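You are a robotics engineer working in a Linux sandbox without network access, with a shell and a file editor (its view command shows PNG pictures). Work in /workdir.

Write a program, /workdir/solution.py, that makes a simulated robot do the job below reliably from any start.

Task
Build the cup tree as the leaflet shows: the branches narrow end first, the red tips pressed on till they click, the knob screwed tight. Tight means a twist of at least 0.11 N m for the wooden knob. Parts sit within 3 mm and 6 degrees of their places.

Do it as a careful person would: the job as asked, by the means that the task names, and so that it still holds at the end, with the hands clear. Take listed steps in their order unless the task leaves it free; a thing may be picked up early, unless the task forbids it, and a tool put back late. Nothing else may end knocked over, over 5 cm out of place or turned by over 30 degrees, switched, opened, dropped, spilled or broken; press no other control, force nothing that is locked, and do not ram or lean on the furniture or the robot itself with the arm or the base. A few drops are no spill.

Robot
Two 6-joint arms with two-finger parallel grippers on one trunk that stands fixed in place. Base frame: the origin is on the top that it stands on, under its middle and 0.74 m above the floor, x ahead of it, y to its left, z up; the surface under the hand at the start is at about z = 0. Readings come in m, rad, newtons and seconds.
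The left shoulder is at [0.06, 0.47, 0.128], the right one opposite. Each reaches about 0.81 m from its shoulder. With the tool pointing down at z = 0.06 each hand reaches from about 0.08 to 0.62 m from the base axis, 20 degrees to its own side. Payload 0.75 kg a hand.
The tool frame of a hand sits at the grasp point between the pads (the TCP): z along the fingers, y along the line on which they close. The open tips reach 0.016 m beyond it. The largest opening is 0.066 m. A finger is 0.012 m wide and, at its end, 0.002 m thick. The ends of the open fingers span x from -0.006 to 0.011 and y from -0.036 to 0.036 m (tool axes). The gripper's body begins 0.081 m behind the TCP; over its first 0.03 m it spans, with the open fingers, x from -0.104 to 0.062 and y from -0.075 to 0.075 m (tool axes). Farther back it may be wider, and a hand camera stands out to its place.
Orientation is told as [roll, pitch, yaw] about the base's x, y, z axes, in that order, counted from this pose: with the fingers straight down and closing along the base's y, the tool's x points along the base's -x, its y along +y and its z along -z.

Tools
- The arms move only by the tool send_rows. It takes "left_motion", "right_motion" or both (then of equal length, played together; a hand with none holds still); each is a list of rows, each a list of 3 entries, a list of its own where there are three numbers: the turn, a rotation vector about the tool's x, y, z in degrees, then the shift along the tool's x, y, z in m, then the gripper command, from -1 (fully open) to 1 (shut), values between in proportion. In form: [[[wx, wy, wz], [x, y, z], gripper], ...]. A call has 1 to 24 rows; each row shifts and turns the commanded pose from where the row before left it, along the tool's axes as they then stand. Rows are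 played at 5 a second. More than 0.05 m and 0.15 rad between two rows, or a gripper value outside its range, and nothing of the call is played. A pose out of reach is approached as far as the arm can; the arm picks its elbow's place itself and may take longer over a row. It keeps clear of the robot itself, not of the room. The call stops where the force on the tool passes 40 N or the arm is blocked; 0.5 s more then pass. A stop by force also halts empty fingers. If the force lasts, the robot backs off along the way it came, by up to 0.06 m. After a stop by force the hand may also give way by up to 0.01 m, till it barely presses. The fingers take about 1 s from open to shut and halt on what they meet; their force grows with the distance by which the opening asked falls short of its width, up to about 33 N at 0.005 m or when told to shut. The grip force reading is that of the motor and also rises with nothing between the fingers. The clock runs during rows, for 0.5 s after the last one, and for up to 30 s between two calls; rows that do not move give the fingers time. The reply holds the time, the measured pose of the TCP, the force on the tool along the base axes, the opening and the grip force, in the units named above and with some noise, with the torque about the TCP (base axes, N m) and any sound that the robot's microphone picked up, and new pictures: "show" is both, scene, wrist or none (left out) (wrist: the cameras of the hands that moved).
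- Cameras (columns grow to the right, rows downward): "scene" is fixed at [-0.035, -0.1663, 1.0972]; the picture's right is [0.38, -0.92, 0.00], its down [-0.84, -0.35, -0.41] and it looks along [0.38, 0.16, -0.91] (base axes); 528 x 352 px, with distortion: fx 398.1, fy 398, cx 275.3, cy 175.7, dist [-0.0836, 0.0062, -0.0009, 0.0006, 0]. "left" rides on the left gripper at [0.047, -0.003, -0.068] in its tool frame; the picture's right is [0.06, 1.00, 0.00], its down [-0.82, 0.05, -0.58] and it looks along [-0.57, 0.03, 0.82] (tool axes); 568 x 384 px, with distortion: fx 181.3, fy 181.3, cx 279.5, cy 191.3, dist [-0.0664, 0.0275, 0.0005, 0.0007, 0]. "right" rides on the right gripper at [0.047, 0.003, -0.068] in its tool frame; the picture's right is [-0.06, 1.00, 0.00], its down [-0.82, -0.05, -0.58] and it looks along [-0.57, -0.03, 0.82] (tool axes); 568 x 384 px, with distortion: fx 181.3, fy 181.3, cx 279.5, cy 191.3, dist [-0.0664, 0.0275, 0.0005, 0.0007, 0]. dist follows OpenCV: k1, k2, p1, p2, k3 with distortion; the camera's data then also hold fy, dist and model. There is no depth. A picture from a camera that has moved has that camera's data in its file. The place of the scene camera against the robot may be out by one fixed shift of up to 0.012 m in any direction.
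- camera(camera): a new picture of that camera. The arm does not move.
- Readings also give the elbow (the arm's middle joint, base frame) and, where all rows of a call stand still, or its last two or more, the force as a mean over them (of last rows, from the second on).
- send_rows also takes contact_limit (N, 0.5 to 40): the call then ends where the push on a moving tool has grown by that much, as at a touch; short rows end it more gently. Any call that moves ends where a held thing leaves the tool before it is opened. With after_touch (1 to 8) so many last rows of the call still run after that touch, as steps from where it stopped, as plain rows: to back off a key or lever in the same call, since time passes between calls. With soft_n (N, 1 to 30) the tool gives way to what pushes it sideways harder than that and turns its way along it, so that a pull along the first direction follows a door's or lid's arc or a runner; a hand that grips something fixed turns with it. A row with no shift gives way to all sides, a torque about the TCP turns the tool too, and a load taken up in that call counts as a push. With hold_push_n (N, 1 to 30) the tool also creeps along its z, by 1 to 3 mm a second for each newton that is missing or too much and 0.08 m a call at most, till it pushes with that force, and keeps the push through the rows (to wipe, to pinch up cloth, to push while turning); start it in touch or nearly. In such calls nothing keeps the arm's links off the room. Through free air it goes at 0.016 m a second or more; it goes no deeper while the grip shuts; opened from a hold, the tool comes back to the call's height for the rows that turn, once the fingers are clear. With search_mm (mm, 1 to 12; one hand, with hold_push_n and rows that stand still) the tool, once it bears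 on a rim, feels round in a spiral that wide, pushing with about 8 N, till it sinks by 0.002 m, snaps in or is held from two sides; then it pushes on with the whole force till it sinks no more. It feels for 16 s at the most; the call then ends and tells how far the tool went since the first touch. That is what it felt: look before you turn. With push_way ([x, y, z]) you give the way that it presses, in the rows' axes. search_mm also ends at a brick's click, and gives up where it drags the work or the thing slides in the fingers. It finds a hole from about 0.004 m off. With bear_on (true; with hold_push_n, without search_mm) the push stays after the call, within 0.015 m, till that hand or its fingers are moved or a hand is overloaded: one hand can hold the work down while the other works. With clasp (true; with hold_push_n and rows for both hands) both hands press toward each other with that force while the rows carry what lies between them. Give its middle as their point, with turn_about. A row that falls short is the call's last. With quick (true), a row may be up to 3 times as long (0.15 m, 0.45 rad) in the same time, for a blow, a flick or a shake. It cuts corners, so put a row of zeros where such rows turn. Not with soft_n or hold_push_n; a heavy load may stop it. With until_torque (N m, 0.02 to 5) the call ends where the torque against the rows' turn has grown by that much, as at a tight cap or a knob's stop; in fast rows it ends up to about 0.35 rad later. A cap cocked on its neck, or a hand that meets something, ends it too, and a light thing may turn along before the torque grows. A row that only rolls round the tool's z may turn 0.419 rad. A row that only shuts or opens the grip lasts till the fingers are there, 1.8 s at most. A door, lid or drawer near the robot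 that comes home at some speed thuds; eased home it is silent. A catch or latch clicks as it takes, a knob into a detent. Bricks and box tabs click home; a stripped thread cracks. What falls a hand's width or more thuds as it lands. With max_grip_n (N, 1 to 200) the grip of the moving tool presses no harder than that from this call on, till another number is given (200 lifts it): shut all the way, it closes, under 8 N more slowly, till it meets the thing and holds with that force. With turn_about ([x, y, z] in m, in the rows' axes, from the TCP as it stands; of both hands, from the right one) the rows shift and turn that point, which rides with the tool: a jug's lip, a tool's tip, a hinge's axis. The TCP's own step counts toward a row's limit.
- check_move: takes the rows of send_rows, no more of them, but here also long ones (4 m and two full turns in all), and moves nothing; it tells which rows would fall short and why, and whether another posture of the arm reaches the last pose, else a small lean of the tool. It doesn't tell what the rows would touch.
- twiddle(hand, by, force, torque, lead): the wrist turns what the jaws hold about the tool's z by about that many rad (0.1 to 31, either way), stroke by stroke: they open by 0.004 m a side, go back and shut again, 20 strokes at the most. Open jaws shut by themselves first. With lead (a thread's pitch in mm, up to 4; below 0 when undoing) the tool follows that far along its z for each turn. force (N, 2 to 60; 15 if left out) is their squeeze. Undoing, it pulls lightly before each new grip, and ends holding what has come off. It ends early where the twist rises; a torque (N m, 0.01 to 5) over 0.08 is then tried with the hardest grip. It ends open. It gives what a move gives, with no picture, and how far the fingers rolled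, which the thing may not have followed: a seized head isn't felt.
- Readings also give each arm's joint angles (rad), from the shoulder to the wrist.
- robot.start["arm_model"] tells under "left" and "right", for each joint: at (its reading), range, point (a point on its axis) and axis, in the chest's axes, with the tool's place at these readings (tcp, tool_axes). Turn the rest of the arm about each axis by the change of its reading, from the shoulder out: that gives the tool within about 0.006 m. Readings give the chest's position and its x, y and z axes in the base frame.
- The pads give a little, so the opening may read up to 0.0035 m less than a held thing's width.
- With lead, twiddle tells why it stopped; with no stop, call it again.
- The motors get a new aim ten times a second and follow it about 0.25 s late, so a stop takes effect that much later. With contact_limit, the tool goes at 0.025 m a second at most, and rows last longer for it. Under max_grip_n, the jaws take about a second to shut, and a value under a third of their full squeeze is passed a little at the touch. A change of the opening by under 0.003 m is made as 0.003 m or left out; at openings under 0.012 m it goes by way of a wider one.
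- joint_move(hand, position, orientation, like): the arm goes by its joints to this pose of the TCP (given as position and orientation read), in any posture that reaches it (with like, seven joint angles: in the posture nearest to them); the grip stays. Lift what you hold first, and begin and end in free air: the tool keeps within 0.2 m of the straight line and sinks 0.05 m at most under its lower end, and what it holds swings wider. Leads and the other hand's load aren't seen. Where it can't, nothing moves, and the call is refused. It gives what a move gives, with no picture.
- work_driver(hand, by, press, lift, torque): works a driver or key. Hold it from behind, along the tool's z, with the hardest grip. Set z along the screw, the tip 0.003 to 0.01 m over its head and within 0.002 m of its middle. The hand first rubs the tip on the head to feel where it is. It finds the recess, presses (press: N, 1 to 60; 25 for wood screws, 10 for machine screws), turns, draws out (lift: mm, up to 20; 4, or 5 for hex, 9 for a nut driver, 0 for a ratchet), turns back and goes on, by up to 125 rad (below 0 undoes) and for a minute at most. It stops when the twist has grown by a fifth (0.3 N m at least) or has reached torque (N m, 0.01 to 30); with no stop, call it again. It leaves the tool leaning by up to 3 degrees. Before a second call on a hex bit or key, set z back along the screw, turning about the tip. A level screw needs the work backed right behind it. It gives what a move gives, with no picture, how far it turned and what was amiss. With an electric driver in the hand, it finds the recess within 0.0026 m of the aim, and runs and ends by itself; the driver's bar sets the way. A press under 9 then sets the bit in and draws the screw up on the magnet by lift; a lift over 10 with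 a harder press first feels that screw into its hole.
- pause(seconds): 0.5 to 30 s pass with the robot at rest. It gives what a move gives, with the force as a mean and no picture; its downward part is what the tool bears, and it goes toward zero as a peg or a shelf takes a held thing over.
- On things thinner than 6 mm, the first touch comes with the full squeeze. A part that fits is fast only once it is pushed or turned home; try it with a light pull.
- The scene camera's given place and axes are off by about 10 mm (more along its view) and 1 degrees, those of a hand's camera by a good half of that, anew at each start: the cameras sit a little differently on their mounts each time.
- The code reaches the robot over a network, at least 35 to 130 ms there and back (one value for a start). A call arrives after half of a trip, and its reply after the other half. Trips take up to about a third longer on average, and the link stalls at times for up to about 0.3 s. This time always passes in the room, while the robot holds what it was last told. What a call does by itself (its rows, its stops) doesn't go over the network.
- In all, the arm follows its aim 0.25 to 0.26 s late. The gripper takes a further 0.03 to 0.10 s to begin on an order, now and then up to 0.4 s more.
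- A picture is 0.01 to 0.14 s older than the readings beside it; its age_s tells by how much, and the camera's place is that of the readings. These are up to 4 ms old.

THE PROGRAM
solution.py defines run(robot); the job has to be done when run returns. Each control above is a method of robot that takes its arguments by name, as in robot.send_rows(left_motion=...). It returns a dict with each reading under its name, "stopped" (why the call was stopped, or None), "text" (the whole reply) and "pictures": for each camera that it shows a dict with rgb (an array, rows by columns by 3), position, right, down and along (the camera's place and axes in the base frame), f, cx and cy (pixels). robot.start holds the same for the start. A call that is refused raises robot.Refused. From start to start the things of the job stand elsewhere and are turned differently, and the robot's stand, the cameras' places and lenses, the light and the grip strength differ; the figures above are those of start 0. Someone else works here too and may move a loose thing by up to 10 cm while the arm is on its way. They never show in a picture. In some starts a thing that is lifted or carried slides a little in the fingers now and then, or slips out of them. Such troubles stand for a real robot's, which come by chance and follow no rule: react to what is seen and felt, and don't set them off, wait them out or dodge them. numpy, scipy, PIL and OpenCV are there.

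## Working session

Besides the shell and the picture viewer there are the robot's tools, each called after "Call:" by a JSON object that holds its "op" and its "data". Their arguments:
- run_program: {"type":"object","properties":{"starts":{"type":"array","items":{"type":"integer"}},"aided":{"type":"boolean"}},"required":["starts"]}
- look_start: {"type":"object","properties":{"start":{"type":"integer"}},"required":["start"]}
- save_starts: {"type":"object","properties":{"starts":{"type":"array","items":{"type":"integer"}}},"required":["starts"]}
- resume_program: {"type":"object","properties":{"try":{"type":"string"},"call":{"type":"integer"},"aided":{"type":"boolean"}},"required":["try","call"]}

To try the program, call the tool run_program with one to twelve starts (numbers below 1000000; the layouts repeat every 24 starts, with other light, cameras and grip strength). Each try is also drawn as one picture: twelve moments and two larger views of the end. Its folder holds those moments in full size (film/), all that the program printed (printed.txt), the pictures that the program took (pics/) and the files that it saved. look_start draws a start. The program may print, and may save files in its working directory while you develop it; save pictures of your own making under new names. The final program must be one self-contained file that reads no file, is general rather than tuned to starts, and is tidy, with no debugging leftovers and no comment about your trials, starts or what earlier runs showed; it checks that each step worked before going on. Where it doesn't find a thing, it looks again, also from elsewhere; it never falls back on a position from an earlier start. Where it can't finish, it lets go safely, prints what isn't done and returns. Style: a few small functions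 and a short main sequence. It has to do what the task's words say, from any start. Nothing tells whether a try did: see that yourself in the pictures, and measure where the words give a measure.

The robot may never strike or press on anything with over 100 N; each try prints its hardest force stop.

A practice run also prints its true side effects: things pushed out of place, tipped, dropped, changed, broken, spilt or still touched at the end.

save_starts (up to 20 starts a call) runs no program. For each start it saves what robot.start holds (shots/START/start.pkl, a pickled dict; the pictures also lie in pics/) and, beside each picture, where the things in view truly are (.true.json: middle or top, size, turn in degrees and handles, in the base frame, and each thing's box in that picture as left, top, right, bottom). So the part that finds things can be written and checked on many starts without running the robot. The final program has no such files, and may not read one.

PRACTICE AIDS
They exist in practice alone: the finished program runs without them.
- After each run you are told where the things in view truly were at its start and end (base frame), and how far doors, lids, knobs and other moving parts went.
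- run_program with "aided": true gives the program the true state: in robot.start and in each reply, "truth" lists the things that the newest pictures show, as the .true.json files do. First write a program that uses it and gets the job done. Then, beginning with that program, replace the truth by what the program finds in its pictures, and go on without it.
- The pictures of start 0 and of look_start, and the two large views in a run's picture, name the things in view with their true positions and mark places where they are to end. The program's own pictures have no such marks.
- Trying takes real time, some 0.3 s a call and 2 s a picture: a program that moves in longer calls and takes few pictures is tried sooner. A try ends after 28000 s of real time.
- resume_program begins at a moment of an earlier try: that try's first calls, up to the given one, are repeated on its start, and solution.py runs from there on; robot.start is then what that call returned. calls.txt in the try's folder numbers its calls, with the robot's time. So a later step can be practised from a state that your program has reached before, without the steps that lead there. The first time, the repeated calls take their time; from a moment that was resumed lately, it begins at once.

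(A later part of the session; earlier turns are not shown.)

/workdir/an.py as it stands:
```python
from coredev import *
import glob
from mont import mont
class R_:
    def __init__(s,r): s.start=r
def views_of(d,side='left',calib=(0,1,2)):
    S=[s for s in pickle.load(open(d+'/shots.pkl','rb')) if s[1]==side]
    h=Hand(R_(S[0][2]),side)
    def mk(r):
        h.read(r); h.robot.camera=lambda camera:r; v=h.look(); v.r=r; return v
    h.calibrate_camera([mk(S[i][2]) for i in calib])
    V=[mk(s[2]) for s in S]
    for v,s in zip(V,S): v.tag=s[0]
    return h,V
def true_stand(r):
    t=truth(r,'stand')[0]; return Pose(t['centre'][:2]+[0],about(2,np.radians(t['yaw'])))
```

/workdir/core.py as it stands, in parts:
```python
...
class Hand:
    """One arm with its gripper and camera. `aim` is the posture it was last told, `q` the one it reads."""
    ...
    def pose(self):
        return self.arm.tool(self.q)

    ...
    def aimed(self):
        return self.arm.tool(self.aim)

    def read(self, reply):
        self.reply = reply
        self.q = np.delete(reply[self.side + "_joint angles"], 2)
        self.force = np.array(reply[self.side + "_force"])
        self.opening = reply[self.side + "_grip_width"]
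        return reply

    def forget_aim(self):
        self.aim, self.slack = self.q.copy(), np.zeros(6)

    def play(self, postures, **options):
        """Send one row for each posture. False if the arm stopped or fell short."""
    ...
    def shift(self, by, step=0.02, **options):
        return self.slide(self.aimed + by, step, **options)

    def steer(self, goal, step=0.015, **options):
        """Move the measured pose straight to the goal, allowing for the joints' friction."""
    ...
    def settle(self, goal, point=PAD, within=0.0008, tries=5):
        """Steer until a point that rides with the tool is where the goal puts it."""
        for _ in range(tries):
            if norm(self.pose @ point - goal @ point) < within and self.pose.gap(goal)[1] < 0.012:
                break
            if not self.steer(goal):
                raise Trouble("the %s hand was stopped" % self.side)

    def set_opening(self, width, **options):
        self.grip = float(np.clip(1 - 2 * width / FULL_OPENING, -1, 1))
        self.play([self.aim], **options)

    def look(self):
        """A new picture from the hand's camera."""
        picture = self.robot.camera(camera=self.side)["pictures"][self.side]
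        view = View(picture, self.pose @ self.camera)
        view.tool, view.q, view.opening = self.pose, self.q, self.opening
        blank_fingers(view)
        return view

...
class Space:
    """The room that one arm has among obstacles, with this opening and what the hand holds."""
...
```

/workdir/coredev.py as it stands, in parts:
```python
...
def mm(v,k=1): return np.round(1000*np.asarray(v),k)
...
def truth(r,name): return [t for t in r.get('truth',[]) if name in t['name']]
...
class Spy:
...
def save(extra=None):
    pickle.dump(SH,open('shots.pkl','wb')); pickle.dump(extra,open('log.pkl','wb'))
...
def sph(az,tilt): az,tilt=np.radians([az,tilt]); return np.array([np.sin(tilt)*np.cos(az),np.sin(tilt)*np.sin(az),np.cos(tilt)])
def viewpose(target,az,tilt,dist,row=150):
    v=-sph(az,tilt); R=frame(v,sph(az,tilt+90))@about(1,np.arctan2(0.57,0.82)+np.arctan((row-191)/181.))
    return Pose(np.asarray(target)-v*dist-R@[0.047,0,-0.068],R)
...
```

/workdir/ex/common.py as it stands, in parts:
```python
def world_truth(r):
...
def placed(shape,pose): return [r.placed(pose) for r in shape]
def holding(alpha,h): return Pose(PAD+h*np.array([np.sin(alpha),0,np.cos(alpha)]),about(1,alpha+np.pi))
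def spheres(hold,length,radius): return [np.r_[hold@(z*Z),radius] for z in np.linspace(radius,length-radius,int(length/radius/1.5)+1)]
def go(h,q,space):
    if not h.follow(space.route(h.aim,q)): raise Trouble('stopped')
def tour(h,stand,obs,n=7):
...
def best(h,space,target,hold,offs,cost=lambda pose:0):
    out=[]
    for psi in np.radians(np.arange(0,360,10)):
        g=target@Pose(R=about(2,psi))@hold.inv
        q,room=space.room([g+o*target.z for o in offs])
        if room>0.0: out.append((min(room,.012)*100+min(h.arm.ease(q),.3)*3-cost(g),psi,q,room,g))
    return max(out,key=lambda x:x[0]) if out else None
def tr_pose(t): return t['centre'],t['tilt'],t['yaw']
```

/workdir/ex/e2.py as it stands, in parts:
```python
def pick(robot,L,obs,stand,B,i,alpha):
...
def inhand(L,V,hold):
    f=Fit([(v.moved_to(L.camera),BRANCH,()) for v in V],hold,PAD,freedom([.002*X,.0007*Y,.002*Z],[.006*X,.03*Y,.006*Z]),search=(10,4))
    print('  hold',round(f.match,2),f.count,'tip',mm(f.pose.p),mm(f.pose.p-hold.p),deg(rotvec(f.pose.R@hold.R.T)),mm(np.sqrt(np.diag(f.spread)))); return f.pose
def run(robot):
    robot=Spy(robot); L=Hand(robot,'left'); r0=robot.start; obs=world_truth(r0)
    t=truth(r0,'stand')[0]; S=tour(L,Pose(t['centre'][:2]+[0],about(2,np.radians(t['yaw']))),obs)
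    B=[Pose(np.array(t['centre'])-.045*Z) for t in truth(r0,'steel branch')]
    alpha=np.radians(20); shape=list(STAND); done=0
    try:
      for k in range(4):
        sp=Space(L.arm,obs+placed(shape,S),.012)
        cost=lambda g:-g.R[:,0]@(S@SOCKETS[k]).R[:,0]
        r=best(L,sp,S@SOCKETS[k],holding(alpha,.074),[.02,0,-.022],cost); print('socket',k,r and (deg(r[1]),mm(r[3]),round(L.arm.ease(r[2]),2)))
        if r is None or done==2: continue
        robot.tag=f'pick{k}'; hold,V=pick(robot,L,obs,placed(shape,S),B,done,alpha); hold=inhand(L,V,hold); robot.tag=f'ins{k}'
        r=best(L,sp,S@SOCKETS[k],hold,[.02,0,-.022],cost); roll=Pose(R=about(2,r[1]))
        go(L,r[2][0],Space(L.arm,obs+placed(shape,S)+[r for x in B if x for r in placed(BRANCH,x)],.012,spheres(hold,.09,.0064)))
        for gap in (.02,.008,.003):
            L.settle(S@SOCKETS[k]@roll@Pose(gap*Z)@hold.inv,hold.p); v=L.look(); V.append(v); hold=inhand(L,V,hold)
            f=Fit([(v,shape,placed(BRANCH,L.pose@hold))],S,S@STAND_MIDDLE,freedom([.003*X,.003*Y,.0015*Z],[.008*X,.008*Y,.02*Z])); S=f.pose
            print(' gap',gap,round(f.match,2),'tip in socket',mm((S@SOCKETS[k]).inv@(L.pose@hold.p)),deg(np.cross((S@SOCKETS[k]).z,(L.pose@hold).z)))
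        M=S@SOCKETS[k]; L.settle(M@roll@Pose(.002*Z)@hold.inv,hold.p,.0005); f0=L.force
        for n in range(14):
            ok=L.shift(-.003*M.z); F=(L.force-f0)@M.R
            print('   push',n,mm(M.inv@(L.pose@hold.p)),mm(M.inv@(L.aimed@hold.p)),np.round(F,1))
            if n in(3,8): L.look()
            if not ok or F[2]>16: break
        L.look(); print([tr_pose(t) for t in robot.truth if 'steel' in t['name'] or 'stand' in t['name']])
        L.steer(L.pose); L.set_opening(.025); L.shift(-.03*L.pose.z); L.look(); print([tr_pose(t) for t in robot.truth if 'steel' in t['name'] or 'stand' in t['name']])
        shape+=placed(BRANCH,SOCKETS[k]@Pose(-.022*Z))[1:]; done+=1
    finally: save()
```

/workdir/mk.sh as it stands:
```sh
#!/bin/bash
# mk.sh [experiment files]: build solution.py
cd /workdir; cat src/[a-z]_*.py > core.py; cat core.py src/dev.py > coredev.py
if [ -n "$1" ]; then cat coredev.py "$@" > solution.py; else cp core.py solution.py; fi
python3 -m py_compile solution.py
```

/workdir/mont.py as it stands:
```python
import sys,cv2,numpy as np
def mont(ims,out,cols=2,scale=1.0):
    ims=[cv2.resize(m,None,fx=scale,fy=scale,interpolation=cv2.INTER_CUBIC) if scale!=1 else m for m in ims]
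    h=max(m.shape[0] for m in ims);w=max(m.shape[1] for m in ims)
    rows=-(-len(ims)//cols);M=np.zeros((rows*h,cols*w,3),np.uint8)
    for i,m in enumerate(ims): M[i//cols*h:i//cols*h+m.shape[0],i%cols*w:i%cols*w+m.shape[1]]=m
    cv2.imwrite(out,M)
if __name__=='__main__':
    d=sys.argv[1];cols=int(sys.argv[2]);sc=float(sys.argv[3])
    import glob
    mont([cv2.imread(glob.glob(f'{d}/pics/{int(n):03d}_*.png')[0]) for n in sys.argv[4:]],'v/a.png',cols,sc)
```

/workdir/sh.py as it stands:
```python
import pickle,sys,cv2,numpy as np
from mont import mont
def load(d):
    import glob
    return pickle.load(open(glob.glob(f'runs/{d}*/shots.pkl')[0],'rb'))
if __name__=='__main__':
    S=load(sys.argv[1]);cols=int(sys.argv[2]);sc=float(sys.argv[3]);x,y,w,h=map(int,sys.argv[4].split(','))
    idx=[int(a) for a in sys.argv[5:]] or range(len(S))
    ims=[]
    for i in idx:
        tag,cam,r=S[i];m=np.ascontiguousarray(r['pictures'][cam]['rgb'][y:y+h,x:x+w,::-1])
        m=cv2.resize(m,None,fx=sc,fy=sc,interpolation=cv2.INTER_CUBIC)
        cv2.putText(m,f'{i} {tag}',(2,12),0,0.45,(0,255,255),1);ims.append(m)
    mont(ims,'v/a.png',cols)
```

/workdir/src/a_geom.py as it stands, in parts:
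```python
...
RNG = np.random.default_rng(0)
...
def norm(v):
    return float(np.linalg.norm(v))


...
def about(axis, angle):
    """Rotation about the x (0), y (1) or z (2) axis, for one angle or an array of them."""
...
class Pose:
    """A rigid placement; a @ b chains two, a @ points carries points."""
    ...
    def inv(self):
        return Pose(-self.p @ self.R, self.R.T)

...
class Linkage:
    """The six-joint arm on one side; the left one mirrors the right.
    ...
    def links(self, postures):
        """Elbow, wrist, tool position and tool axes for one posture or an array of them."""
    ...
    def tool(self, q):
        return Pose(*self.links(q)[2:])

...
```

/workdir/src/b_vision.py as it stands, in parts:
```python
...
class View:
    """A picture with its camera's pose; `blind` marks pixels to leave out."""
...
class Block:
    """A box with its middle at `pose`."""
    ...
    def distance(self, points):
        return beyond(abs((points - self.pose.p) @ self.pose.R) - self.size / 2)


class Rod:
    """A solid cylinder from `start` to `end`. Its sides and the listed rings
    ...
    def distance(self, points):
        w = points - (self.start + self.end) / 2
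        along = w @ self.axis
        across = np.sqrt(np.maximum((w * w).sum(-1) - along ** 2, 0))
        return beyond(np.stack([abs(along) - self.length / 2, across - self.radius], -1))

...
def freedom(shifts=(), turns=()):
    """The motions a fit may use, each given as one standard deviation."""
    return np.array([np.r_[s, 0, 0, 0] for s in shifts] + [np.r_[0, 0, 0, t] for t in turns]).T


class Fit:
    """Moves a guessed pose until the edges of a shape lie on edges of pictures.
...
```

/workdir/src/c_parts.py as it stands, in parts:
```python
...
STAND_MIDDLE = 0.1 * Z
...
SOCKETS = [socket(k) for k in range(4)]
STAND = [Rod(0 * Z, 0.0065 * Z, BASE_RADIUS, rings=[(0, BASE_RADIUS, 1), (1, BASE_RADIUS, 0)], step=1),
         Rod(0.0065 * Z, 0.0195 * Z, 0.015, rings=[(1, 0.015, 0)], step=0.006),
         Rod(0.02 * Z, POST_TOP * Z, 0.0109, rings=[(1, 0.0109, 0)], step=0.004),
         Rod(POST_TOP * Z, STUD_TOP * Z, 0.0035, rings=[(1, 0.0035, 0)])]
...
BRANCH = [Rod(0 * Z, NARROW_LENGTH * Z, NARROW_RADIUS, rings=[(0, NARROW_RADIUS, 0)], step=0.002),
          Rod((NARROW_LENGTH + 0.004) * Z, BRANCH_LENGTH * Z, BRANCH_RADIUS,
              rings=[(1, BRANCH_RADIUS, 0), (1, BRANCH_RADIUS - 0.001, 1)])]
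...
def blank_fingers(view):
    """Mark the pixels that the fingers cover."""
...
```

Call:
{"op": "run_program", "data": {"starts": [0], "aided": true}}

```text
start 0: the program ran to its end; ended at 112 s after 105 calls; force stops 0; side effects: none; picture: runs/009_start0/film.png
truly, at the start (base frame, m): cup tree stand middle [0.225, 0.172, 0.106], turned 104.0 degrees; steel branch middle [0.273, 0.353, 0.051], turned -75.0 degrees; steel branch middle [0.317, 0.364, 0.051], turned -75.0 degrees; steel branch middle [0.362, 0.376, 0.051], turned -75.0 degrees; steel branch middle [0.406, 0.387, 0.051], turned -75.0 degrees; red tip cap middle [0.368, 0.09, 0.01], turned -108.0 degrees; red tip cap middle [0.308, 0.031, 0.01], turned 145.0 degrees; red tip cap middle [0.056, 0.196, 0.01], turned -175.0 degrees; red tip cap middle [0.048, 0.132, 0.01], turned -134.0 degrees; wooden knob middle [0.386, 0.262, 0.018], turned 137.0 degrees; wooden branch holder middle [0.34, 0.37, 0.012], turned 15.0 degrees; white rack base middle [0.275, -0.5, 0.02], turned -90.0 degrees; leaflet middle [0.584, 0.253, 0.133], turned -90.0 degrees; leaflet middle [0.579, -0.5, 0.133], turned -90.0 degrees; long bright tube middle [0.272, -0.23, 0.022], turned -90.0 degrees; teal locking strip middle [0.382, -0.265, 0.007], turned 0.0 degrees
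truly, at the end (base frame, m): cup tree stand middle [0.225, 0.171, 0.106], turned 104.0 degrees; steel branch middle [0.197, 0.273, 0.01], turned 10.0 degrees; steel branch middle [0.177, 0.159, 0.171], turned 117.0 degrees; steel branch middle [0.362, 0.376, 0.051], turned -75.0 degrees; steel branch middle [0.406, 0.387, 0.051], turned -75.0 degrees; red tip cap middle [0.368, 0.09, 0.01], turned -108.0 degrees; red tip cap middle [0.308, 0.031, 0.01], turned 145.0 degrees; red tip cap middle [0.048, 0.132, 0.01], turned -134.0 degrees; wooden knob middle [0.386, 0.262, 0.018], turned 137.0 degrees; white rack base middle [0.275, -0.5, 0.02], turned -90.0 degrees; wooden branch holder middle [0.34, 0.37, 0.012], turned 15.0 degrees; leaflet middle [0.579, -0.5, 0.133], turned -90.0 degrees; long bright tube middle [0.272, -0.23, 0.022], turned -90.0 degrees; teal locking strip middle [0.382, -0.265, 0.007], turned 0.0 degrees; black side rail middle [0.33, -0.24, 0.017], turned 0.0 degrees; long bright tube middle [0.241, -0.23, 0.022], turned -90.0 degrees
.1  0.8 -3.7] [ 4.4 -1.6 -9.6] [-0.5 -2.7 24.7]
[([0.225, 0.171, 0.106], 0, 104.0), ([0.211, 0.231, 0.136], 42, 24.0), ([0.317, 0.364, 0.051], 0, -75.0), ([0.362, 0.376, 0.051], 0, -75.0), ([0.406, 0.387, 0.051], 0, -75.0)]
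[([0.225, 0.171, 0.106], 0, 104.0), ([0.197, 0.273, 0.01], 95, 10.0), ([0.317, 0.364, 0.051], 0, -75.0), ([0.362, 0.376, 0.051], 0, -75.0), ([0.406, 0.387, 0.051], 0, -75.0)]
socket 1 (np.float64(180.0), np.float64(36.1), np.float64(0.6))
pick psi 0.0 30.7
  branch 0.61 104 [ 0.7  4.3 -0.2]
  branch 0.64 104 [ 0.4  0.2 -0.3]
  grip 0.0114
  hold 0.64 158 tip [29.7 -0.7 76.1] [-0.3 -0.3  0.4] [ 0.6  1.4 -0.2] [0.5 0.1 0.7 3.  7.6 5.6]
  hold 0.7 240 tip [29.8 -0.7 76.8] [0.1 0.  0.7] [ 0.   0.9 -0. ] [0.5 0.1 0.6 2.8 6.3 5.6]
 gap 0.02 0.56 tip in socket [ 3.7  2.4 20.3] [-0.1 -0.9 -0.4]
  hold 0.72 320 tip [29.9 -0.6 76.9] [0.  0.  0.1] [-0.   0.2  0. ] [0.4 0.1 0.5 2.7 5.6 5.6]
 gap 0.008 0.55 tip in socket [0.8 0.5 7.5] [ 0.1 -0.4 -0.1]
  hold 0.74 400 tip [29.9 -0.6 76.9] [0. 0. 0.] [-0.  0.  0.] [0.4 0.1 0.4 2.6 5.  5.6]
 gap 0.003 0.54 tip in socket [-0.2  0.7  3.2] [-0.4  0.  -0.4]
   push 0 [-1.7  0.3  1.1] [3.2 0.7 4.7] [ 1.  -0.2  1.4]
   push 1 [-1.8  0.3 -2.2] [3.2 0.7 1.7] [ 0.5 -1.1  2. ]
   push 2 [-0.8  0.7 -4.5] [ 3.2  0.7 -1.3] [0.8 0.1 1.5]
   push 3 [-1.2  0.4 -8. ] [ 3.2  0.7 -4.3] [ 1.  -1.1  1.1]
   push 4 [ -1.4   0.8 -11.2] [ 3.2  0.7 -7.3] [ 0.7 -0.8  1.4]
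   push 5 [ -0.9   0.6 -13.9] [  3.2   0.7 -10.3] [ 0.9 -0.1  1.2]
   push 6 [ -0.9   0.5 -16.9] [  3.2   0.7 -13.3] [ 1.1 -1.2  2.7]
   push 7 [ -1.1   0.7 -17.1] [  3.2   0.7 -16.3] [0.8 0.5 4.6]
   push 8 [ -1.7   0.1 -19.3] [  3.2   0.7 -19.3] [1.5 2.1 4.7]
   push 9 [ -2.1  -0.1 -21.8] [  3.2   0.7 -22.3] [1.6 1.9 5.3]
   push 10 [ -2.1   0.2 -22.7] [  3.2   0.7 -25.3] [2.5 2.7 6.8]
   push 11 [ -3.6  -0.  -23.3] [  3.2   0.7 -28.3] [ 3.1  3.5 11.1]
   push 12 [ -4.   -0.7 -23.1] [  3.2   0.7 -31.3] [ 2.6  5.7 12.2]
   push 13 [ -4.9  -1.6 -23. ] [  3.2   0.7 -34.3] [ 4.7  7.8 14.2]
[([0.225, 0.171, 0.106], 0, 104.0), ([0.197, 0.273, 0.01], 95, 10.0), ([0.178, 0.159, 0.172], 45, 116.0), ([0.362, 0.376, 0.051], 0, -75.0), ([0.406, 0.387, 0.051], 0, -75.0)]
[([0.225, 0.171, 0.106], 0, 104.0), ([0.197, 0.273, 0.01], 95, 10.0), ([0.177, 0.159, 0.171], 47, 117.0), ([0.362, 0.376, 0.051], 0, -75.0), ([0.406, 0.387, 0.051], 0, -75.0)]
socket 2 (np.float64(190.0), np.float64(40.4), np.float64(0.2))
socket 3 (np.float64(180.0), np.float64(40.4), np.float64(0.39))
```

```bash
cd /workdir && head -32 runs/009_start0/printed.txt; python3 sh.py 009 4 1.6 180,0,200,260 11 12 13 14 15 16 17 19 20 21 22 23 24 25 26 27
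```

```text
tour [0.77 0.69 0.67 0.68 0.74 0.68 0.74] [ -0.3   5.3  -7.1 -33.4  17.   11. ] [-2.   0.   0.2] [1.3 1.9 0. ]
socket 0 (np.float64(180.0), np.float64(40.4), np.float64(0.35))
pick psi 0.0 29.8
  branch 0.68 102 [ 1.8  2.8 -0.7]
  branch 0.65 104 [-0.8  0.7 -0.6]
  grip 0.0114
  hold 0.7 162 tip [29.2 -0.5 76.3] [ 0.6 -0.2  1.2] [ 0.8  2.  -0.3] [0.5 0.1 0.7 2.9 7.3 5.6]
  hold 0.72 243 tip [29.3 -0.5 76.7] [0.1 0.  0.3] [ 0.1  0.4 -0. ] [0.4 0.1 0.5 2.7 6.1 5.6]
 gap 0.02 0.71 tip in socket [ 0.8 -0.8 17.6] [ 0.4  0.2 -0.1]
  hold 0.73 324 tip [29.4 -0.4 76.7] [0.1 0.1 0. ] [-0.   0.1  0. ] [0.4 0.1 0.5 2.6 5.4 5.6]
 gap 0.008 0.72 tip in socket [-0.1 -0.6  8. ] [0. 0. 0.]
  hold 0.74 405 tip [29.5 -0.4 76.5] [ 0.1 -0.  -0.1] [-0. -0.  0.] [0.4 0.1 0.4 2.6 4.8 5.6]
 gap 0.003 0.71 tip in socket [-0.1  0.6  2.5] [ 0.3 -0.   0.1]
   push 0 [ 0.5 -1.5 -0.6] [ 4.4 -1.6 -0.6] [1.3 1.1 1.5]
   push 1 [ 1.  -0.8 -2.7] [ 4.4 -1.6 -3.6] [ 0.8 -0.4  6.3]
   push 2 [ 1.  -0.2 -2.8] [ 4.4 -1.6 -6.6] [-0.1 -1.  15.8]
   push 3 [ 2.1  0.8 -3.7] [ 4.4 -1.6 -9.6] [-0.5 -2.7 24.7]
[([0.225, 0.171, 0.106], 0, 104.0), ([0.211, 0.231, 0.136], 42, 24.0), ([0.317, 0.364, 0.051], 0, -75.0), ([0.362, 0.376, 0.051], 0, -75.0), ([0.406, 0.387, 0.051], 0, -75.0)]
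[([0.225, 0.171, 0.106], 0, 104.0), ([0.197, 0.273, 0.01], 95, 10.0), ([0.317, 0.364, 0.051], 0, -75.0), ([0.362, 0.376, 0.051], 0, -75.0), ([0.406, 0.387, 0.051], 0, -75.0)]
socket 1 (np.float64(180.0), np.float64(36.1), np.float64(0.6))
pick psi 0.0 30.7
  branch 0.61 104 [ 0.7  4.3 -0.2]
  branch 0.64 104 [ 0.4  0.2 -0.3]
  grip 0.0114
  hold 0.64 158 tip [29.7 -0.7 76.1] [-0.3 -0.3  0.4] [ 0.6  1.4 -0.2] [0.5 0.1 0.7 3.  7.6 5.6]
  hold 0.7 240 tip [29.8 -0.7 76.8] [0.1 0.  0.7] [ 0.   0.9 -0. ] [0.5 0.1 0.6 2.8 6.3 5.6]
 gap 0.02 0.56 tip in socket [ 3.7  2.4 20.3] [-0.1 -0.9 -0.4]
  hold 0.72 320 tip [29.9 -0.6 76.9] [0.  0.  0.1] [-0.   0.2  0. ] [0.4 0.1 0.5 2.7 5.6 5.6]
 gap 0.008 0.55 tip in socket [0.8 0.5 7.5] [ 0.1 -0.4 -0.1]
  hold 0.74 400 tip [29.9 -0.6 76.9] [0. 0. 0.] [-0.  0.  0.] [0.4 0.1 0.4 2.6 5.  5.6]
 gap 0.003 0.54 tip in socket [-0.2  0.7  3.2] [-0.4  0.  -0.4]
   push 0 [-1.7  0.3  1.1] [3.2 0.7 4.7] [ 1.  -0.2  1.4]
```

View /workdir/v/a.png

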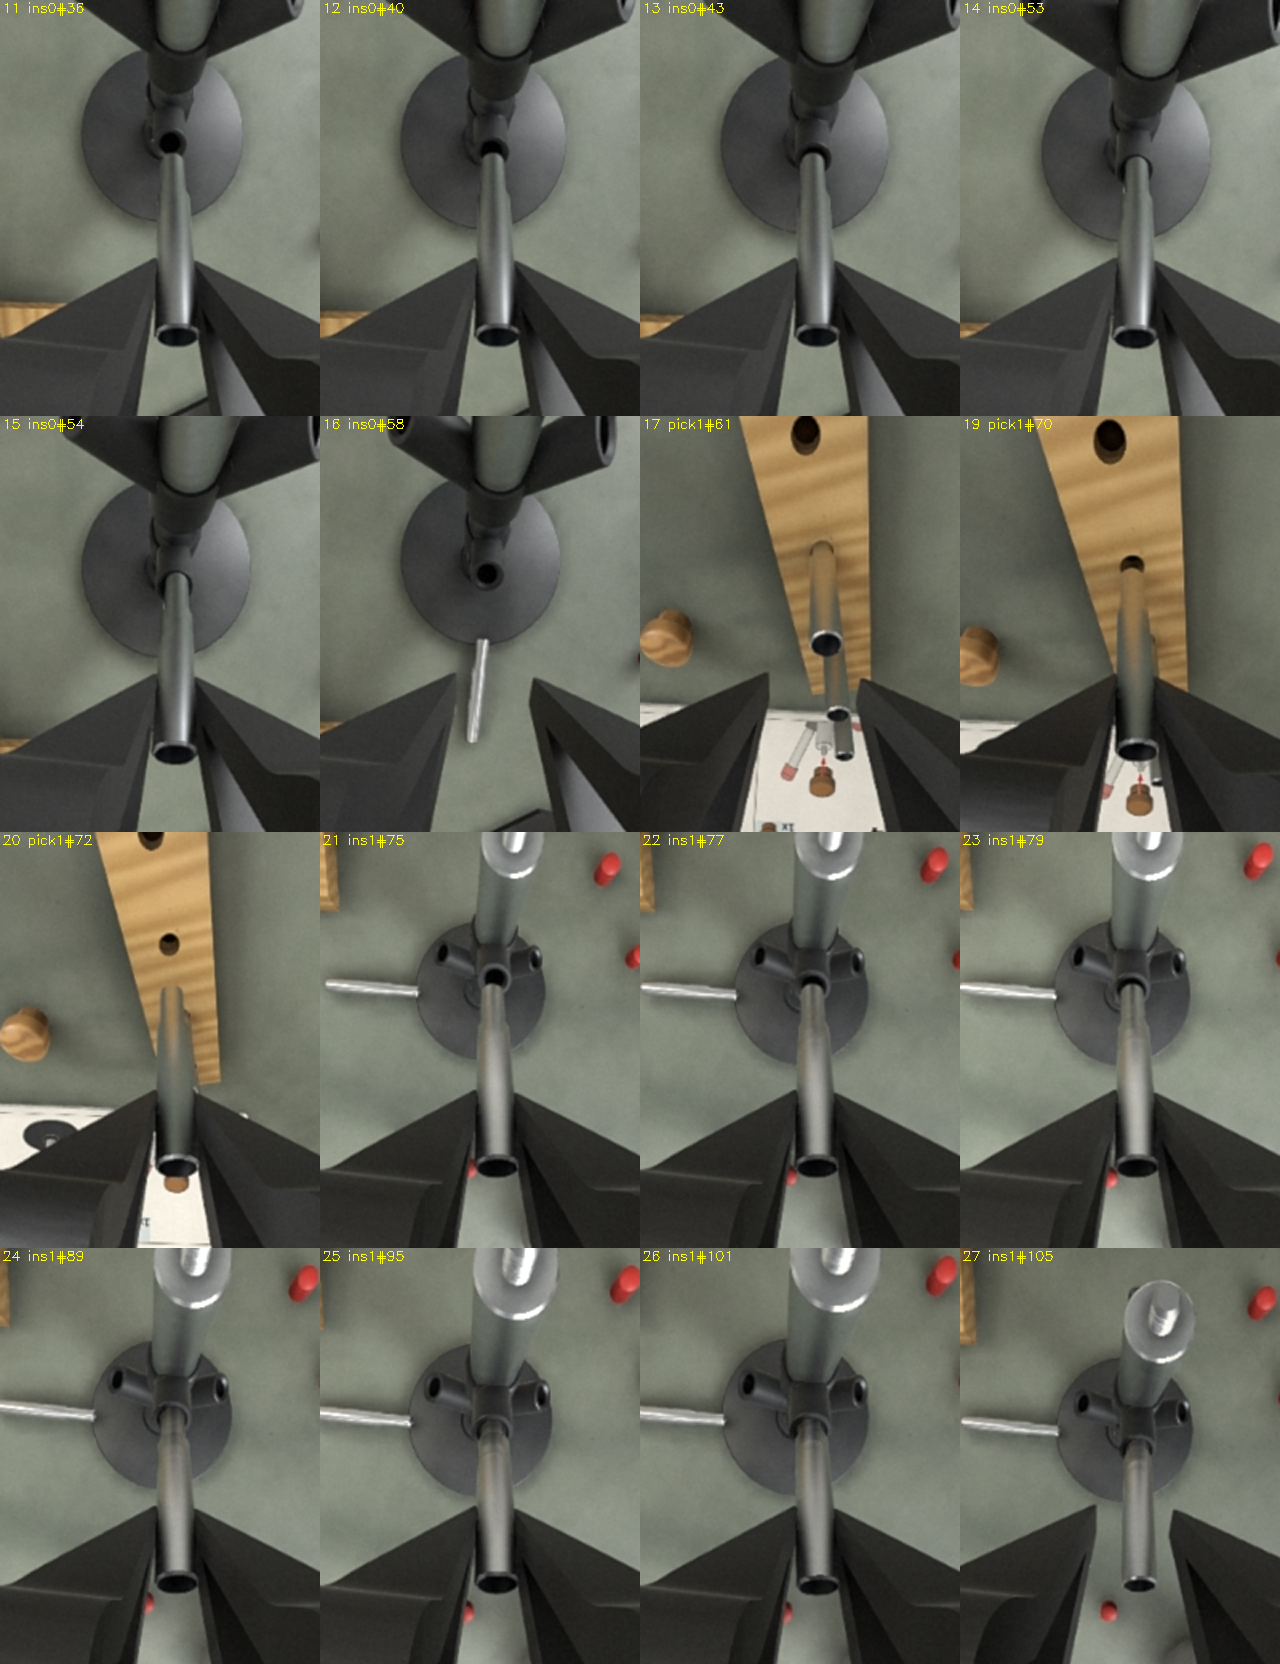

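```bash
cd /workdir && python3 - <<'EOF'
s=open('ex/e2.py').read()
open('ex/common2.py','w').write(s[:s.index('def run(')])
EOF
cat > ex/e3.py <<'EOF'
CAP=[Rod(0*Z,.018*Z,.009,rings=[(0,.009,0),(1,.0085,0)],step=.0015)]
def run(robot):
    robot=Spy(robot); L=Hand(robot,'left'); r0=robot.start; obs=world_truth(r0)
    t=truth(r0,'stand')[0]; S=tour(L,Pose(t['centre'][:2]+[0],about(2,np.radians(t['yaw']))),obs,6)
    B=[Pose(np.array(t['centre'])-.045*Z) for t in truth(r0,'steel branch')]
    alpha=np.radians(20); shape=list(STAND); done=0
    show=lambda:print([tr_pose(t) for t in robot.truth if t['centre'][2]>.1 and 'leaf' not in t['name']])
    try:
      for k,off in ((0,[0,.002,0]),(1,[.002,0,0])):
        sp=Space(L.arm,obs+placed(shape,S),.012)
        cost=lambda g:-g.R[:,0]@(S@SOCKETS[k]).R[:,0]
        robot.tag=f'pick{k}'; hold,V=pick(robot,L,obs,placed(shape,S),B,done,alpha); hold=inhand(L,V,hold); robot.tag=f'ins{k}'
        r=best(L,sp,S@SOCKETS[k],hold,[.02,0,-.022],cost); roll=Pose(R=about(2,r[1]))
        go(L,r[2][0],Space(L.arm,obs+placed(shape,S)+[r for x in B if x for r in placed(BRANCH,x)],.012,spheres(hold,.09,.0064)))
        for gap in (.012,.004):
            L.settle(S@SOCKETS[k]@roll@Pose(gap*Z)@hold.inv,hold.p); v=L.look(); V.append(v); hold=inhand(L,V,hold)
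            f=Fit([(v,shape,placed(BRANCH,L.pose@hold))],S,S@STAND_MIDDLE,freedom([.003*X,.003*Y,.0015*Z],[.008*X,.008*Y,.02*Z])); S=f.pose
        M=S@SOCKETS[k]; L.settle(M@Pose(off)@roll@Pose(.001*Z)@hold.inv,hold.p,.0005); f0=L.force
        st=lambda w:print('  ',w,L.reply['time'],mm(M.inv@(L.pose@hold.p)),mm(M.inv@(L.aimed@hold.p)),np.round((L.force-f0)@M.R,1))
        st('before'); L.play([L.aim]*3,hold_push_n=6,search_mm=4,push_way=(-hold.z).tolist()); st('after'); L.look(); show()
        if (M.inv@(L.pose@hold.p))[2]>-.012: return
        L.forget_aim(); L.set_opening(.025); st('open'); L.shift(-.03*L.pose.z); L.look(); show()
        shape+=placed(BRANCH,SOCKETS[k]@Pose(-.022*Z))[1:]; done+=1
      C=truth(r0,'red tip'); rest=[r for x in B if x for r in placed(BRANCH,x)]
      for k in (0,1):
        robot.tag=f'cap{k}'; c=Pose(C[k]['centre'][:2]+[0]); ob=[o for o in obs if not(isinstance(o,Rod) and norm(o.start-c.p)<.005)]
        hold=holding(alpha,.012); L.set_opening(.035); sp=Space(L.arm,ob+rest+placed(shape,S),.035)
        r=best(L,sp,c,hold,[.05,.02,.005]); g=r[4]; go(L,r[2][0],sp)
        for up in (.04,.02):
            L.settle(g+up*Z,within=.002); v=L.look()
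            f=Fit([(v,CAP,())],c,c.p,freedom([.005*X,.005*Y,.001*Z]),search=(16,5)); print('  cap',round(f.match,2),f.count,mm(f.pose.p-c.p)); d=(f.pose.p-c.p)*[1,1,0]; g=g+d; c=c+d
        L.steer(g); L.settle(g); L.look(); L.set_opening(0); print('  grip',L.opening); hold=L.pose.inv@c; L.look(); L.shift(.05*Z); L.look()
        E=S@SOCKETS[k]@Pose(.068*Z); sp=Space(L.arm,ob+rest+placed(shape,S),.018)
        r=best(L,sp,E,hold,[.03,.01],lambda g:-g.R[:,0]@E.R[:,0]); roll=Pose(R=about(2,r[1])); go(L,r[2][0],sp)
        b=S@SOCKETS[k]@Pose(-.022*Z)
        for gap in (.03,.015,.006):
            L.settle(E@roll@Pose(gap*Z)@hold.inv,hold.p); v=L.look()
            f=Fit([(v,shape,placed(CAP,L.pose@hold))],S,S@STAND_MIDDLE,freedom([.003*X,.003*Y,.0015*Z],[.008*X,.008*Y,.02*Z])); S=f.pose; b=S@SOCKETS[k]@Pose(-.022*Z)
            f2=Fit([(v,BRANCH[1:],placed(CAP,L.pose@hold))],b,b@(.011*Z),freedom([.0005*X,.0005*Y,.0005*Z,.001*b.z],[.03*b.R[:,0],.03*b.R[:,1]])); E=f2.pose@Pose(.09*Z)
            print(' gap',gap,round(f.match,2),round(f2.match,2),f2.count,'end',mm(b.inv@E.p),mm(np.sqrt(np.diag(f2.spread))[:3]))
        M=E; L.settle(M@roll@Pose(.002*Z)@hold.inv,hold.p,.0005); f0=L.force
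        for n in range(12):
            if n<5: ok=L.steer(M@roll@Pose(-.002*n*Z)@hold.inv)
            else: ok=L.shift(-.0025*M.z)
            st(n)
            if n in(3,8): L.look()
            if not ok or ((L.force-f0)@M.R)[2]>25 or 'click' in L.reply['text']: break
        L.look(); show(); L.steer(L.pose); L.set_opening(.03); L.shift(-.03*L.pose.z); L.look(); show()
    finally: save()
EOF
./mk.sh ex/common.py ex/common2.py ex/e3.py
```

```text
(no output)
```

Call:
{"op": "run_program", "data": {"starts": [0], "aided": true}}

```text
start 0: the program ran to its end; ended at 76 s after 40 calls; force stops 0; side effects: mt arm0 is still touched; picture: runs/010_start0/film.png
truly, at the start (base frame, m): cup tree stand middle [0.225, 0.172, 0.106], turned 104.0 degrees; steel branch middle [0.273, 0.353, 0.051], turned -75.0 degrees; steel branch middle [0.317, 0.364, 0.051], turned -75.0 degrees; steel branch middle [0.362, 0.376, 0.051], turned -75.0 degrees; steel branch middle [0.406, 0.387, 0.051], turned -75.0 degrees; red tip cap middle [0.368, 0.09, 0.01], turned -108.0 degrees; red tip cap middle [0.308, 0.031, 0.01], turned 145.0 degrees; red tip cap middle [0.056, 0.196, 0.01], turned -175.0 degrees; red tip cap middle [0.048, 0.132, 0.01], turned -134.0 degrees; wooden knob middle [0.386, 0.262, 0.018], turned 137.0 degrees; wooden branch holder middle [0.34, 0.37, 0.012], turned 15.0 degrees; white rack base middle [0.275, -0.5, 0.02], turned -90.0 degrees; leaflet middle [0.584, 0.253, 0.133], turned -90.0 degrees; leaflet middle [0.579, -0.5, 0.133], turned -90.0 degrees; long bright tube middle [0.272, -0.23, 0.022], turned -90.0 degrees; teal locking strip middle [0.382, -0.265, 0.007], turned 0.0 degrees
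truly, at the end (base frame, m): cup tree stand middle [0.226, 0.171, 0.106], turned 103.0 degrees; steel branch middle [0.215, 0.23, 0.137], turned 30.0 degrees; steel branch middle [0.316, 0.366, 0.051], turned -76.0 degrees; steel branch middle [0.361, 0.377, 0.051], turned -76.0 degrees; steel branch middle [0.405, 0.388, 0.051], turned -76.0 degrees; red tip cap middle [0.368, 0.09, 0.01], turned -108.0 degrees; red tip cap middle [0.308, 0.031, 0.01], turned 145.0 degrees; red tip cap middle [0.056, 0.196, 0.01], turned -175.0 degrees; red tip cap middle [0.048, 0.132, 0.01], turned -134.0 degrees; wooden knob middle [0.386, 0.262, 0.018], turned 137.0 degrees; wooden branch holder middle [0.338, 0.371, 0.012], turned 14.0 degrees; white rack base middle [0.275, -0.5, 0.02], turned -90.0 degrees; leaflet middle [0.579, -0.5, 0.133], turned -90.0 degrees; leaflet middle [0.584, 0.253, 0.133], turned -90.0 degrees; long bright tube middle [0.272, -0.23, 0.022], turned -90.0 degrees; teal locking strip middle [0.382, -0.265, 0.007], turned 0.0 degrees
tour [0.78 0.69 0.67 0.74 0.68 0.73] [ -0.2   6.   -7.3 -33.5  15.8  11.8] [-2.4 -0.1  0.1] [1.5 1.5 0. ]
pick psi 0.0 29.8
  branch 0.68 102 [ 2.5  2.7 -1. ]
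  branch 0.65 104 [-0.   0.4 -0.8]
  grip 0.0114
  hold 0.75 160 tip [29.5 -0.7 75. ] [1.2 0.1 0.2] [ 0.7  1.2 -0.3] [0.5 0.1 0.6 2.9 7.1 5.6]
  hold 0.75 240 tip [29.6 -0.7 75.4] [0.1 0.1 0.4] [ 0.1  0.5 -0. ] [0.4 0.1 0.5 2.7 6.  5.6]
  hold 0.75 320 tip [29.6 -0.6 75.6] [0.  0.1 0.2] [-0.   0.2  0. ] [0.4 0.1 0.5 2.6 5.4 5.6]
   before 58.0 [0.1 1.6 1.1] [0.8 0.3 3.7] [0. 0. 0.]
   NOTE 39 send_rows ['the left tool went since the first touch: [0.0023, -0.0035, -0.0003]']
   after 76.2 [ 2.9  3.1 -6.4] [0.8 0.3 3.7] [-13.8  -7.1  15.4]
[([0.226, 0.171, 0.106], 0, 103.0), ([0.215, 0.23, 0.137], 42, 30.0)]
```

```bash
cd /workdir && cat > ex/e4.py <<'EOF'
def closeups(robot,L,sp,target,dist,n,tag,tilt=(20,70),az=(0,360),row=110):
    c=[]
    for _ in range(1500):
        a=RNG.uniform(*az); ti=RNG.uniform(*tilt); g=viewpose(target,a,ti,dist,row)
        q,room=sp.room([g])
        if room>.008: c.append((q[0],sph(a,ti)))
    if not c: print('none',tag); return
    ch=[min(c,key=lambda x:x[1][2])]
    while len(ch)<n: ch.append(max(c,key=lambda x:min(norm(x[1]-y[1]) for y in ch)))
    robot.tag=tag
    for q,d in ch:
        go(L,q,sp); v=L.look(); LOG.append((tag,v))
LOG=[]
def run(robot):
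    robot=Spy(robot); L=Hand(robot,'left'); r0=pickle.load(open('/workdir/shots/0/start.pkl','rb')) if 0 else robot.start
    obs=world_truth(r0); L.shift(.04*Z); L.set_opening(.066)
    S=Pose([.225,.171,0],about(2,np.radians(104))); ins=placed(BRANCH,S@SOCKETS[1]@Pose(-.022*Z))
    obs+=ins+placed(BRANCH,Pose([.362,.376,.006]))+placed(BRANCH,Pose([.406,.387,.006]))+[Block(Pose([.197,.273,.01]),[.04,.1,.02])]
    S=tour(L,S,obs,6); sp=Space(L.arm,obs+placed(STAND,S),.066)
    try:
        closeups(robot,L,sp,[.197,.273,.008],.115,4,'lying',(0,50))
        closeups(robot,L,sp,(S@SOCKETS[1])@(.025*Z),.11,5,'ins',(20,85))
        closeups(robot,L,sp,[.368,.09,.01],.1,3,'cap')
        closeups(robot,L,sp,[.386,.262,.018],.11,3,'knob')
        closeups(robot,L,sp,(S@SOCKETS[0]).p,.1,2,'sock0',(20,70),(60,150))
        closeups(robot,L,sp,(S@SOCKETS[3]).p,.1,2,'sock3',(20,70),(-30,60))
        closeups(robot,L,sp,S@(.2*Z),.1,2,'stud',(40,85))
    finally: save((S.p,S.R,[(t,v.pose.p,v.pose.R,v.tool.p,v.tool.R,v.opening) for t,v in LOG]))
EOF
./mk.sh ex/common.py ex/common2.py ex/e4.py; tail -3 runs/009_start0/calls.txt
```

```text
103 110.7 s send_rows
104 111.7 s send_rows
105 111.8 s camera
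```

Call:
{"op": "resume_program", "data": {"try": "009_start0", "call": 105, "aided": true}}

```text
start 0: the program ran to its end; ended at 309 s after 72 calls; force stops 0; side effects: none; picture: runs/011_start0/film.png
truly, at the start (base frame, m): cup tree stand middle [0.225, 0.172, 0.106], turned 104.0 degrees; steel branch middle [0.273, 0.353, 0.051], turned -75.0 degrees; steel branch middle [0.317, 0.364, 0.051], turned -75.0 degrees; steel branch middle [0.362, 0.376, 0.051], turned -75.0 degrees; steel branch middle [0.406, 0.387, 0.051], turned -75.0 degrees; red tip cap middle [0.368, 0.09, 0.01], turned -108.0 degrees; red tip cap middle [0.308, 0.031, 0.01], turned 145.0 degrees; red tip cap middle [0.056, 0.196, 0.01], turned -175.0 degrees; red tip cap middle [0.048, 0.132, 0.01], turned -134.0 degrees; wooden knob middle [0.386, 0.262, 0.018], turned 137.0 degrees; wooden branch holder middle [0.34, 0.37, 0.012], turned 15.0 degrees; white rack base middle [0.275, -0.5, 0.02], turned -90.0 degrees; leaflet middle [0.584, 0.253, 0.133], turned -90.0 degrees; leaflet middle [0.579, -0.5, 0.133], turned -90.0 degrees; long bright tube middle [0.272, -0.23, 0.022], turned -90.0 degrees; teal locking strip middle [0.382, -0.265, 0.007], turned 0.0 degrees
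truly, at the end (base frame, m): cup tree stand middle [0.225, 0.171, 0.106], turned 104.0 degrees; steel branch middle [0.197, 0.273, 0.01], turned 10.0 degrees; steel branch middle [0.177, 0.159, 0.171], turned 117.0 degrees; steel branch middle [0.362, 0.376, 0.051], turned -75.0 degrees; steel branch middle [0.406, 0.387, 0.051], turned -75.0 degrees; red tip cap middle [0.368, 0.09, 0.01], turned -108.0 degrees; red tip cap middle [0.308, 0.031, 0.01], turned 145.0 degrees; red tip cap middle [0.056, 0.196, 0.01], turned -175.0 degrees; red tip cap middle [0.048, 0.132, 0.01], turned -134.0 degrees; wooden knob middle [0.386, 0.262, 0.018], turned 137.0 degrees; white rack base middle [0.275, -0.5, 0.02], turned -90.0 degrees; wooden branch holder middle [0.34, 0.37, 0.012], turned 15.0 degrees; leaflet middle [0.579, -0.5, 0.133], turned -90.0 degrees; long bright tube middle [0.272, -0.23, 0.022], turned -90.0 degrees; teal locking strip middle [0.382, -0.265, 0.007], turned 0.0 degrees; black side rail middle [0.33, -0.24, 0.017], turned 0.0 degrees
tour [0.67 0.74 0.74 0.74 0.7  0.71] [  0.1   0.9  -1.1 -34.1  16.2  17.5] [-2.8 -0.4 -0.8] [0.9 4.2 0. ]
   NOTE 52 send_rows ['the left wrist leant on something, up to 6 N']
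   NOTE 53 send_rows ['the left wrist leant on something, up to 10 N']
   NOTE 55 send_rows ['the left wrist leant on something, up to 11 N']
```

```bash
cd /workdir && sed -n 48,58p runs/011_start0/calls.txt; python3 sh.py 011 7 1.3 210,30,140,170 $(seq 6 26)
```

```text
48 64.4 s send_rows
49 65.2 s send_rows
50 65.9 s send_rows
51 66.7 s send_rows
52 67.4 s send_rows
53 67.5 s camera
54 67.5 s camera
55 68.3 s send_rows
56 70.1 s send_rows
57 71.1 s send_rows
58 71.2 s camera
```

View /workdir/v/a.png

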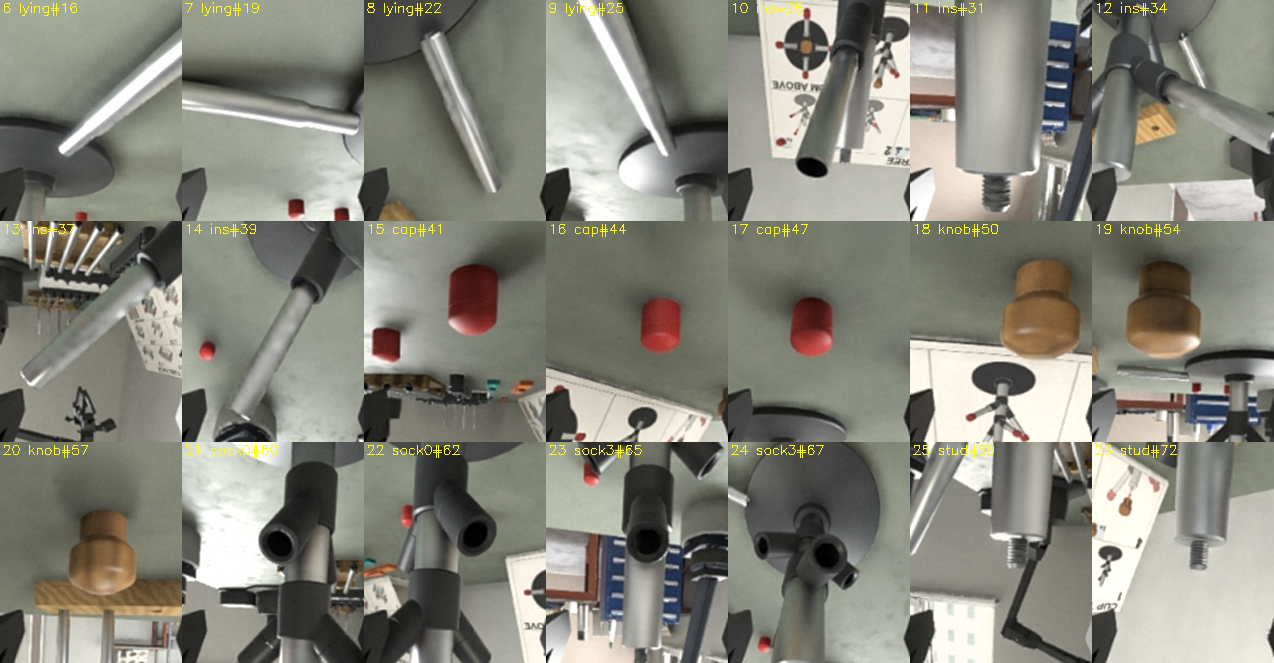

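```bash
cd /workdir && cat > a5.py <<'EOF'
from an import *
exec(open('ex/common.py').read())
SS=pickle.load(open('runs/011_start0/shots.pkl','rb')); Sp,SR,LG=pickle.load(open('runs/011_start0/log.pkl','rb')); S=Pose(Sp,SR)
V=[]
for (tag,cam,r),(t,p,R,tp,tR,o) in zip(SS[6:],LG):
    v=View(r['pictures']['left'],Pose(p,R)); v.tool=Pose(tp,tR); v.opening=o; blank_fingers(v); v.tag=t; v.r=r; V.append(v)
if __name__=='__main__':
    obs=world_truth(pickle.load(open('shots/0/start.pkl','rb'))|{'truth':__import__('json').load(open('shots/0/pics/000_scene.true.json'))['things']})
    for i in (12,13,14):
        q=np.delete(V[i].r['left_joint angles'],2); a=Linkage('left'); e,w,p,R=a.links(q); print(q,mm(e,0),mm(w,0),mm(p,0),np.round(R[:,0],2))
        print([(type(o).__name__,mm(o.pose.p if isinstance(o,Block) else o.start,0).tolist(),float(mm(o.distance(w),0))) for o in obs if o.distance(w)<.15])
    ims=[cv2.resize(V[i].rgb[0:240,150:420,::-1],None,fx=2.4,fy=2.4,interpolation=cv2.INTER_CUBIC).clip(0,255).astype(np.uint8) for i in (1,7,8,16)]
    mont(ims,'v/a.png',2)
EOF
python3 a5.py
```

```text
[ 1.012  0.101  2.463 -1.667  0.824  2.468] [107. 394. 421.] [194. 255. 169.] [364. 260.  63.] [-0.53 -0.04 -0.85]
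[]
[ 0.37   0.894  0.997  0.501  2.149 -2.655] [313. 372. 269.] [578. 269. 175.] [410. 248.  70.] [ 0.53 -0.01 -0.85]
[('Block', [541.0, 253.0, 133.0], 15.0)]
[ 0.859  0.754  1.239 -0.508  1.925  2.499] [223. 282. 306.] [401.  74. 183.] [385. 233.  62.] [ 0.01 -0.61 -0.79]
[('Block', [541.0, 253.0, 133.0], 142.0)]
```

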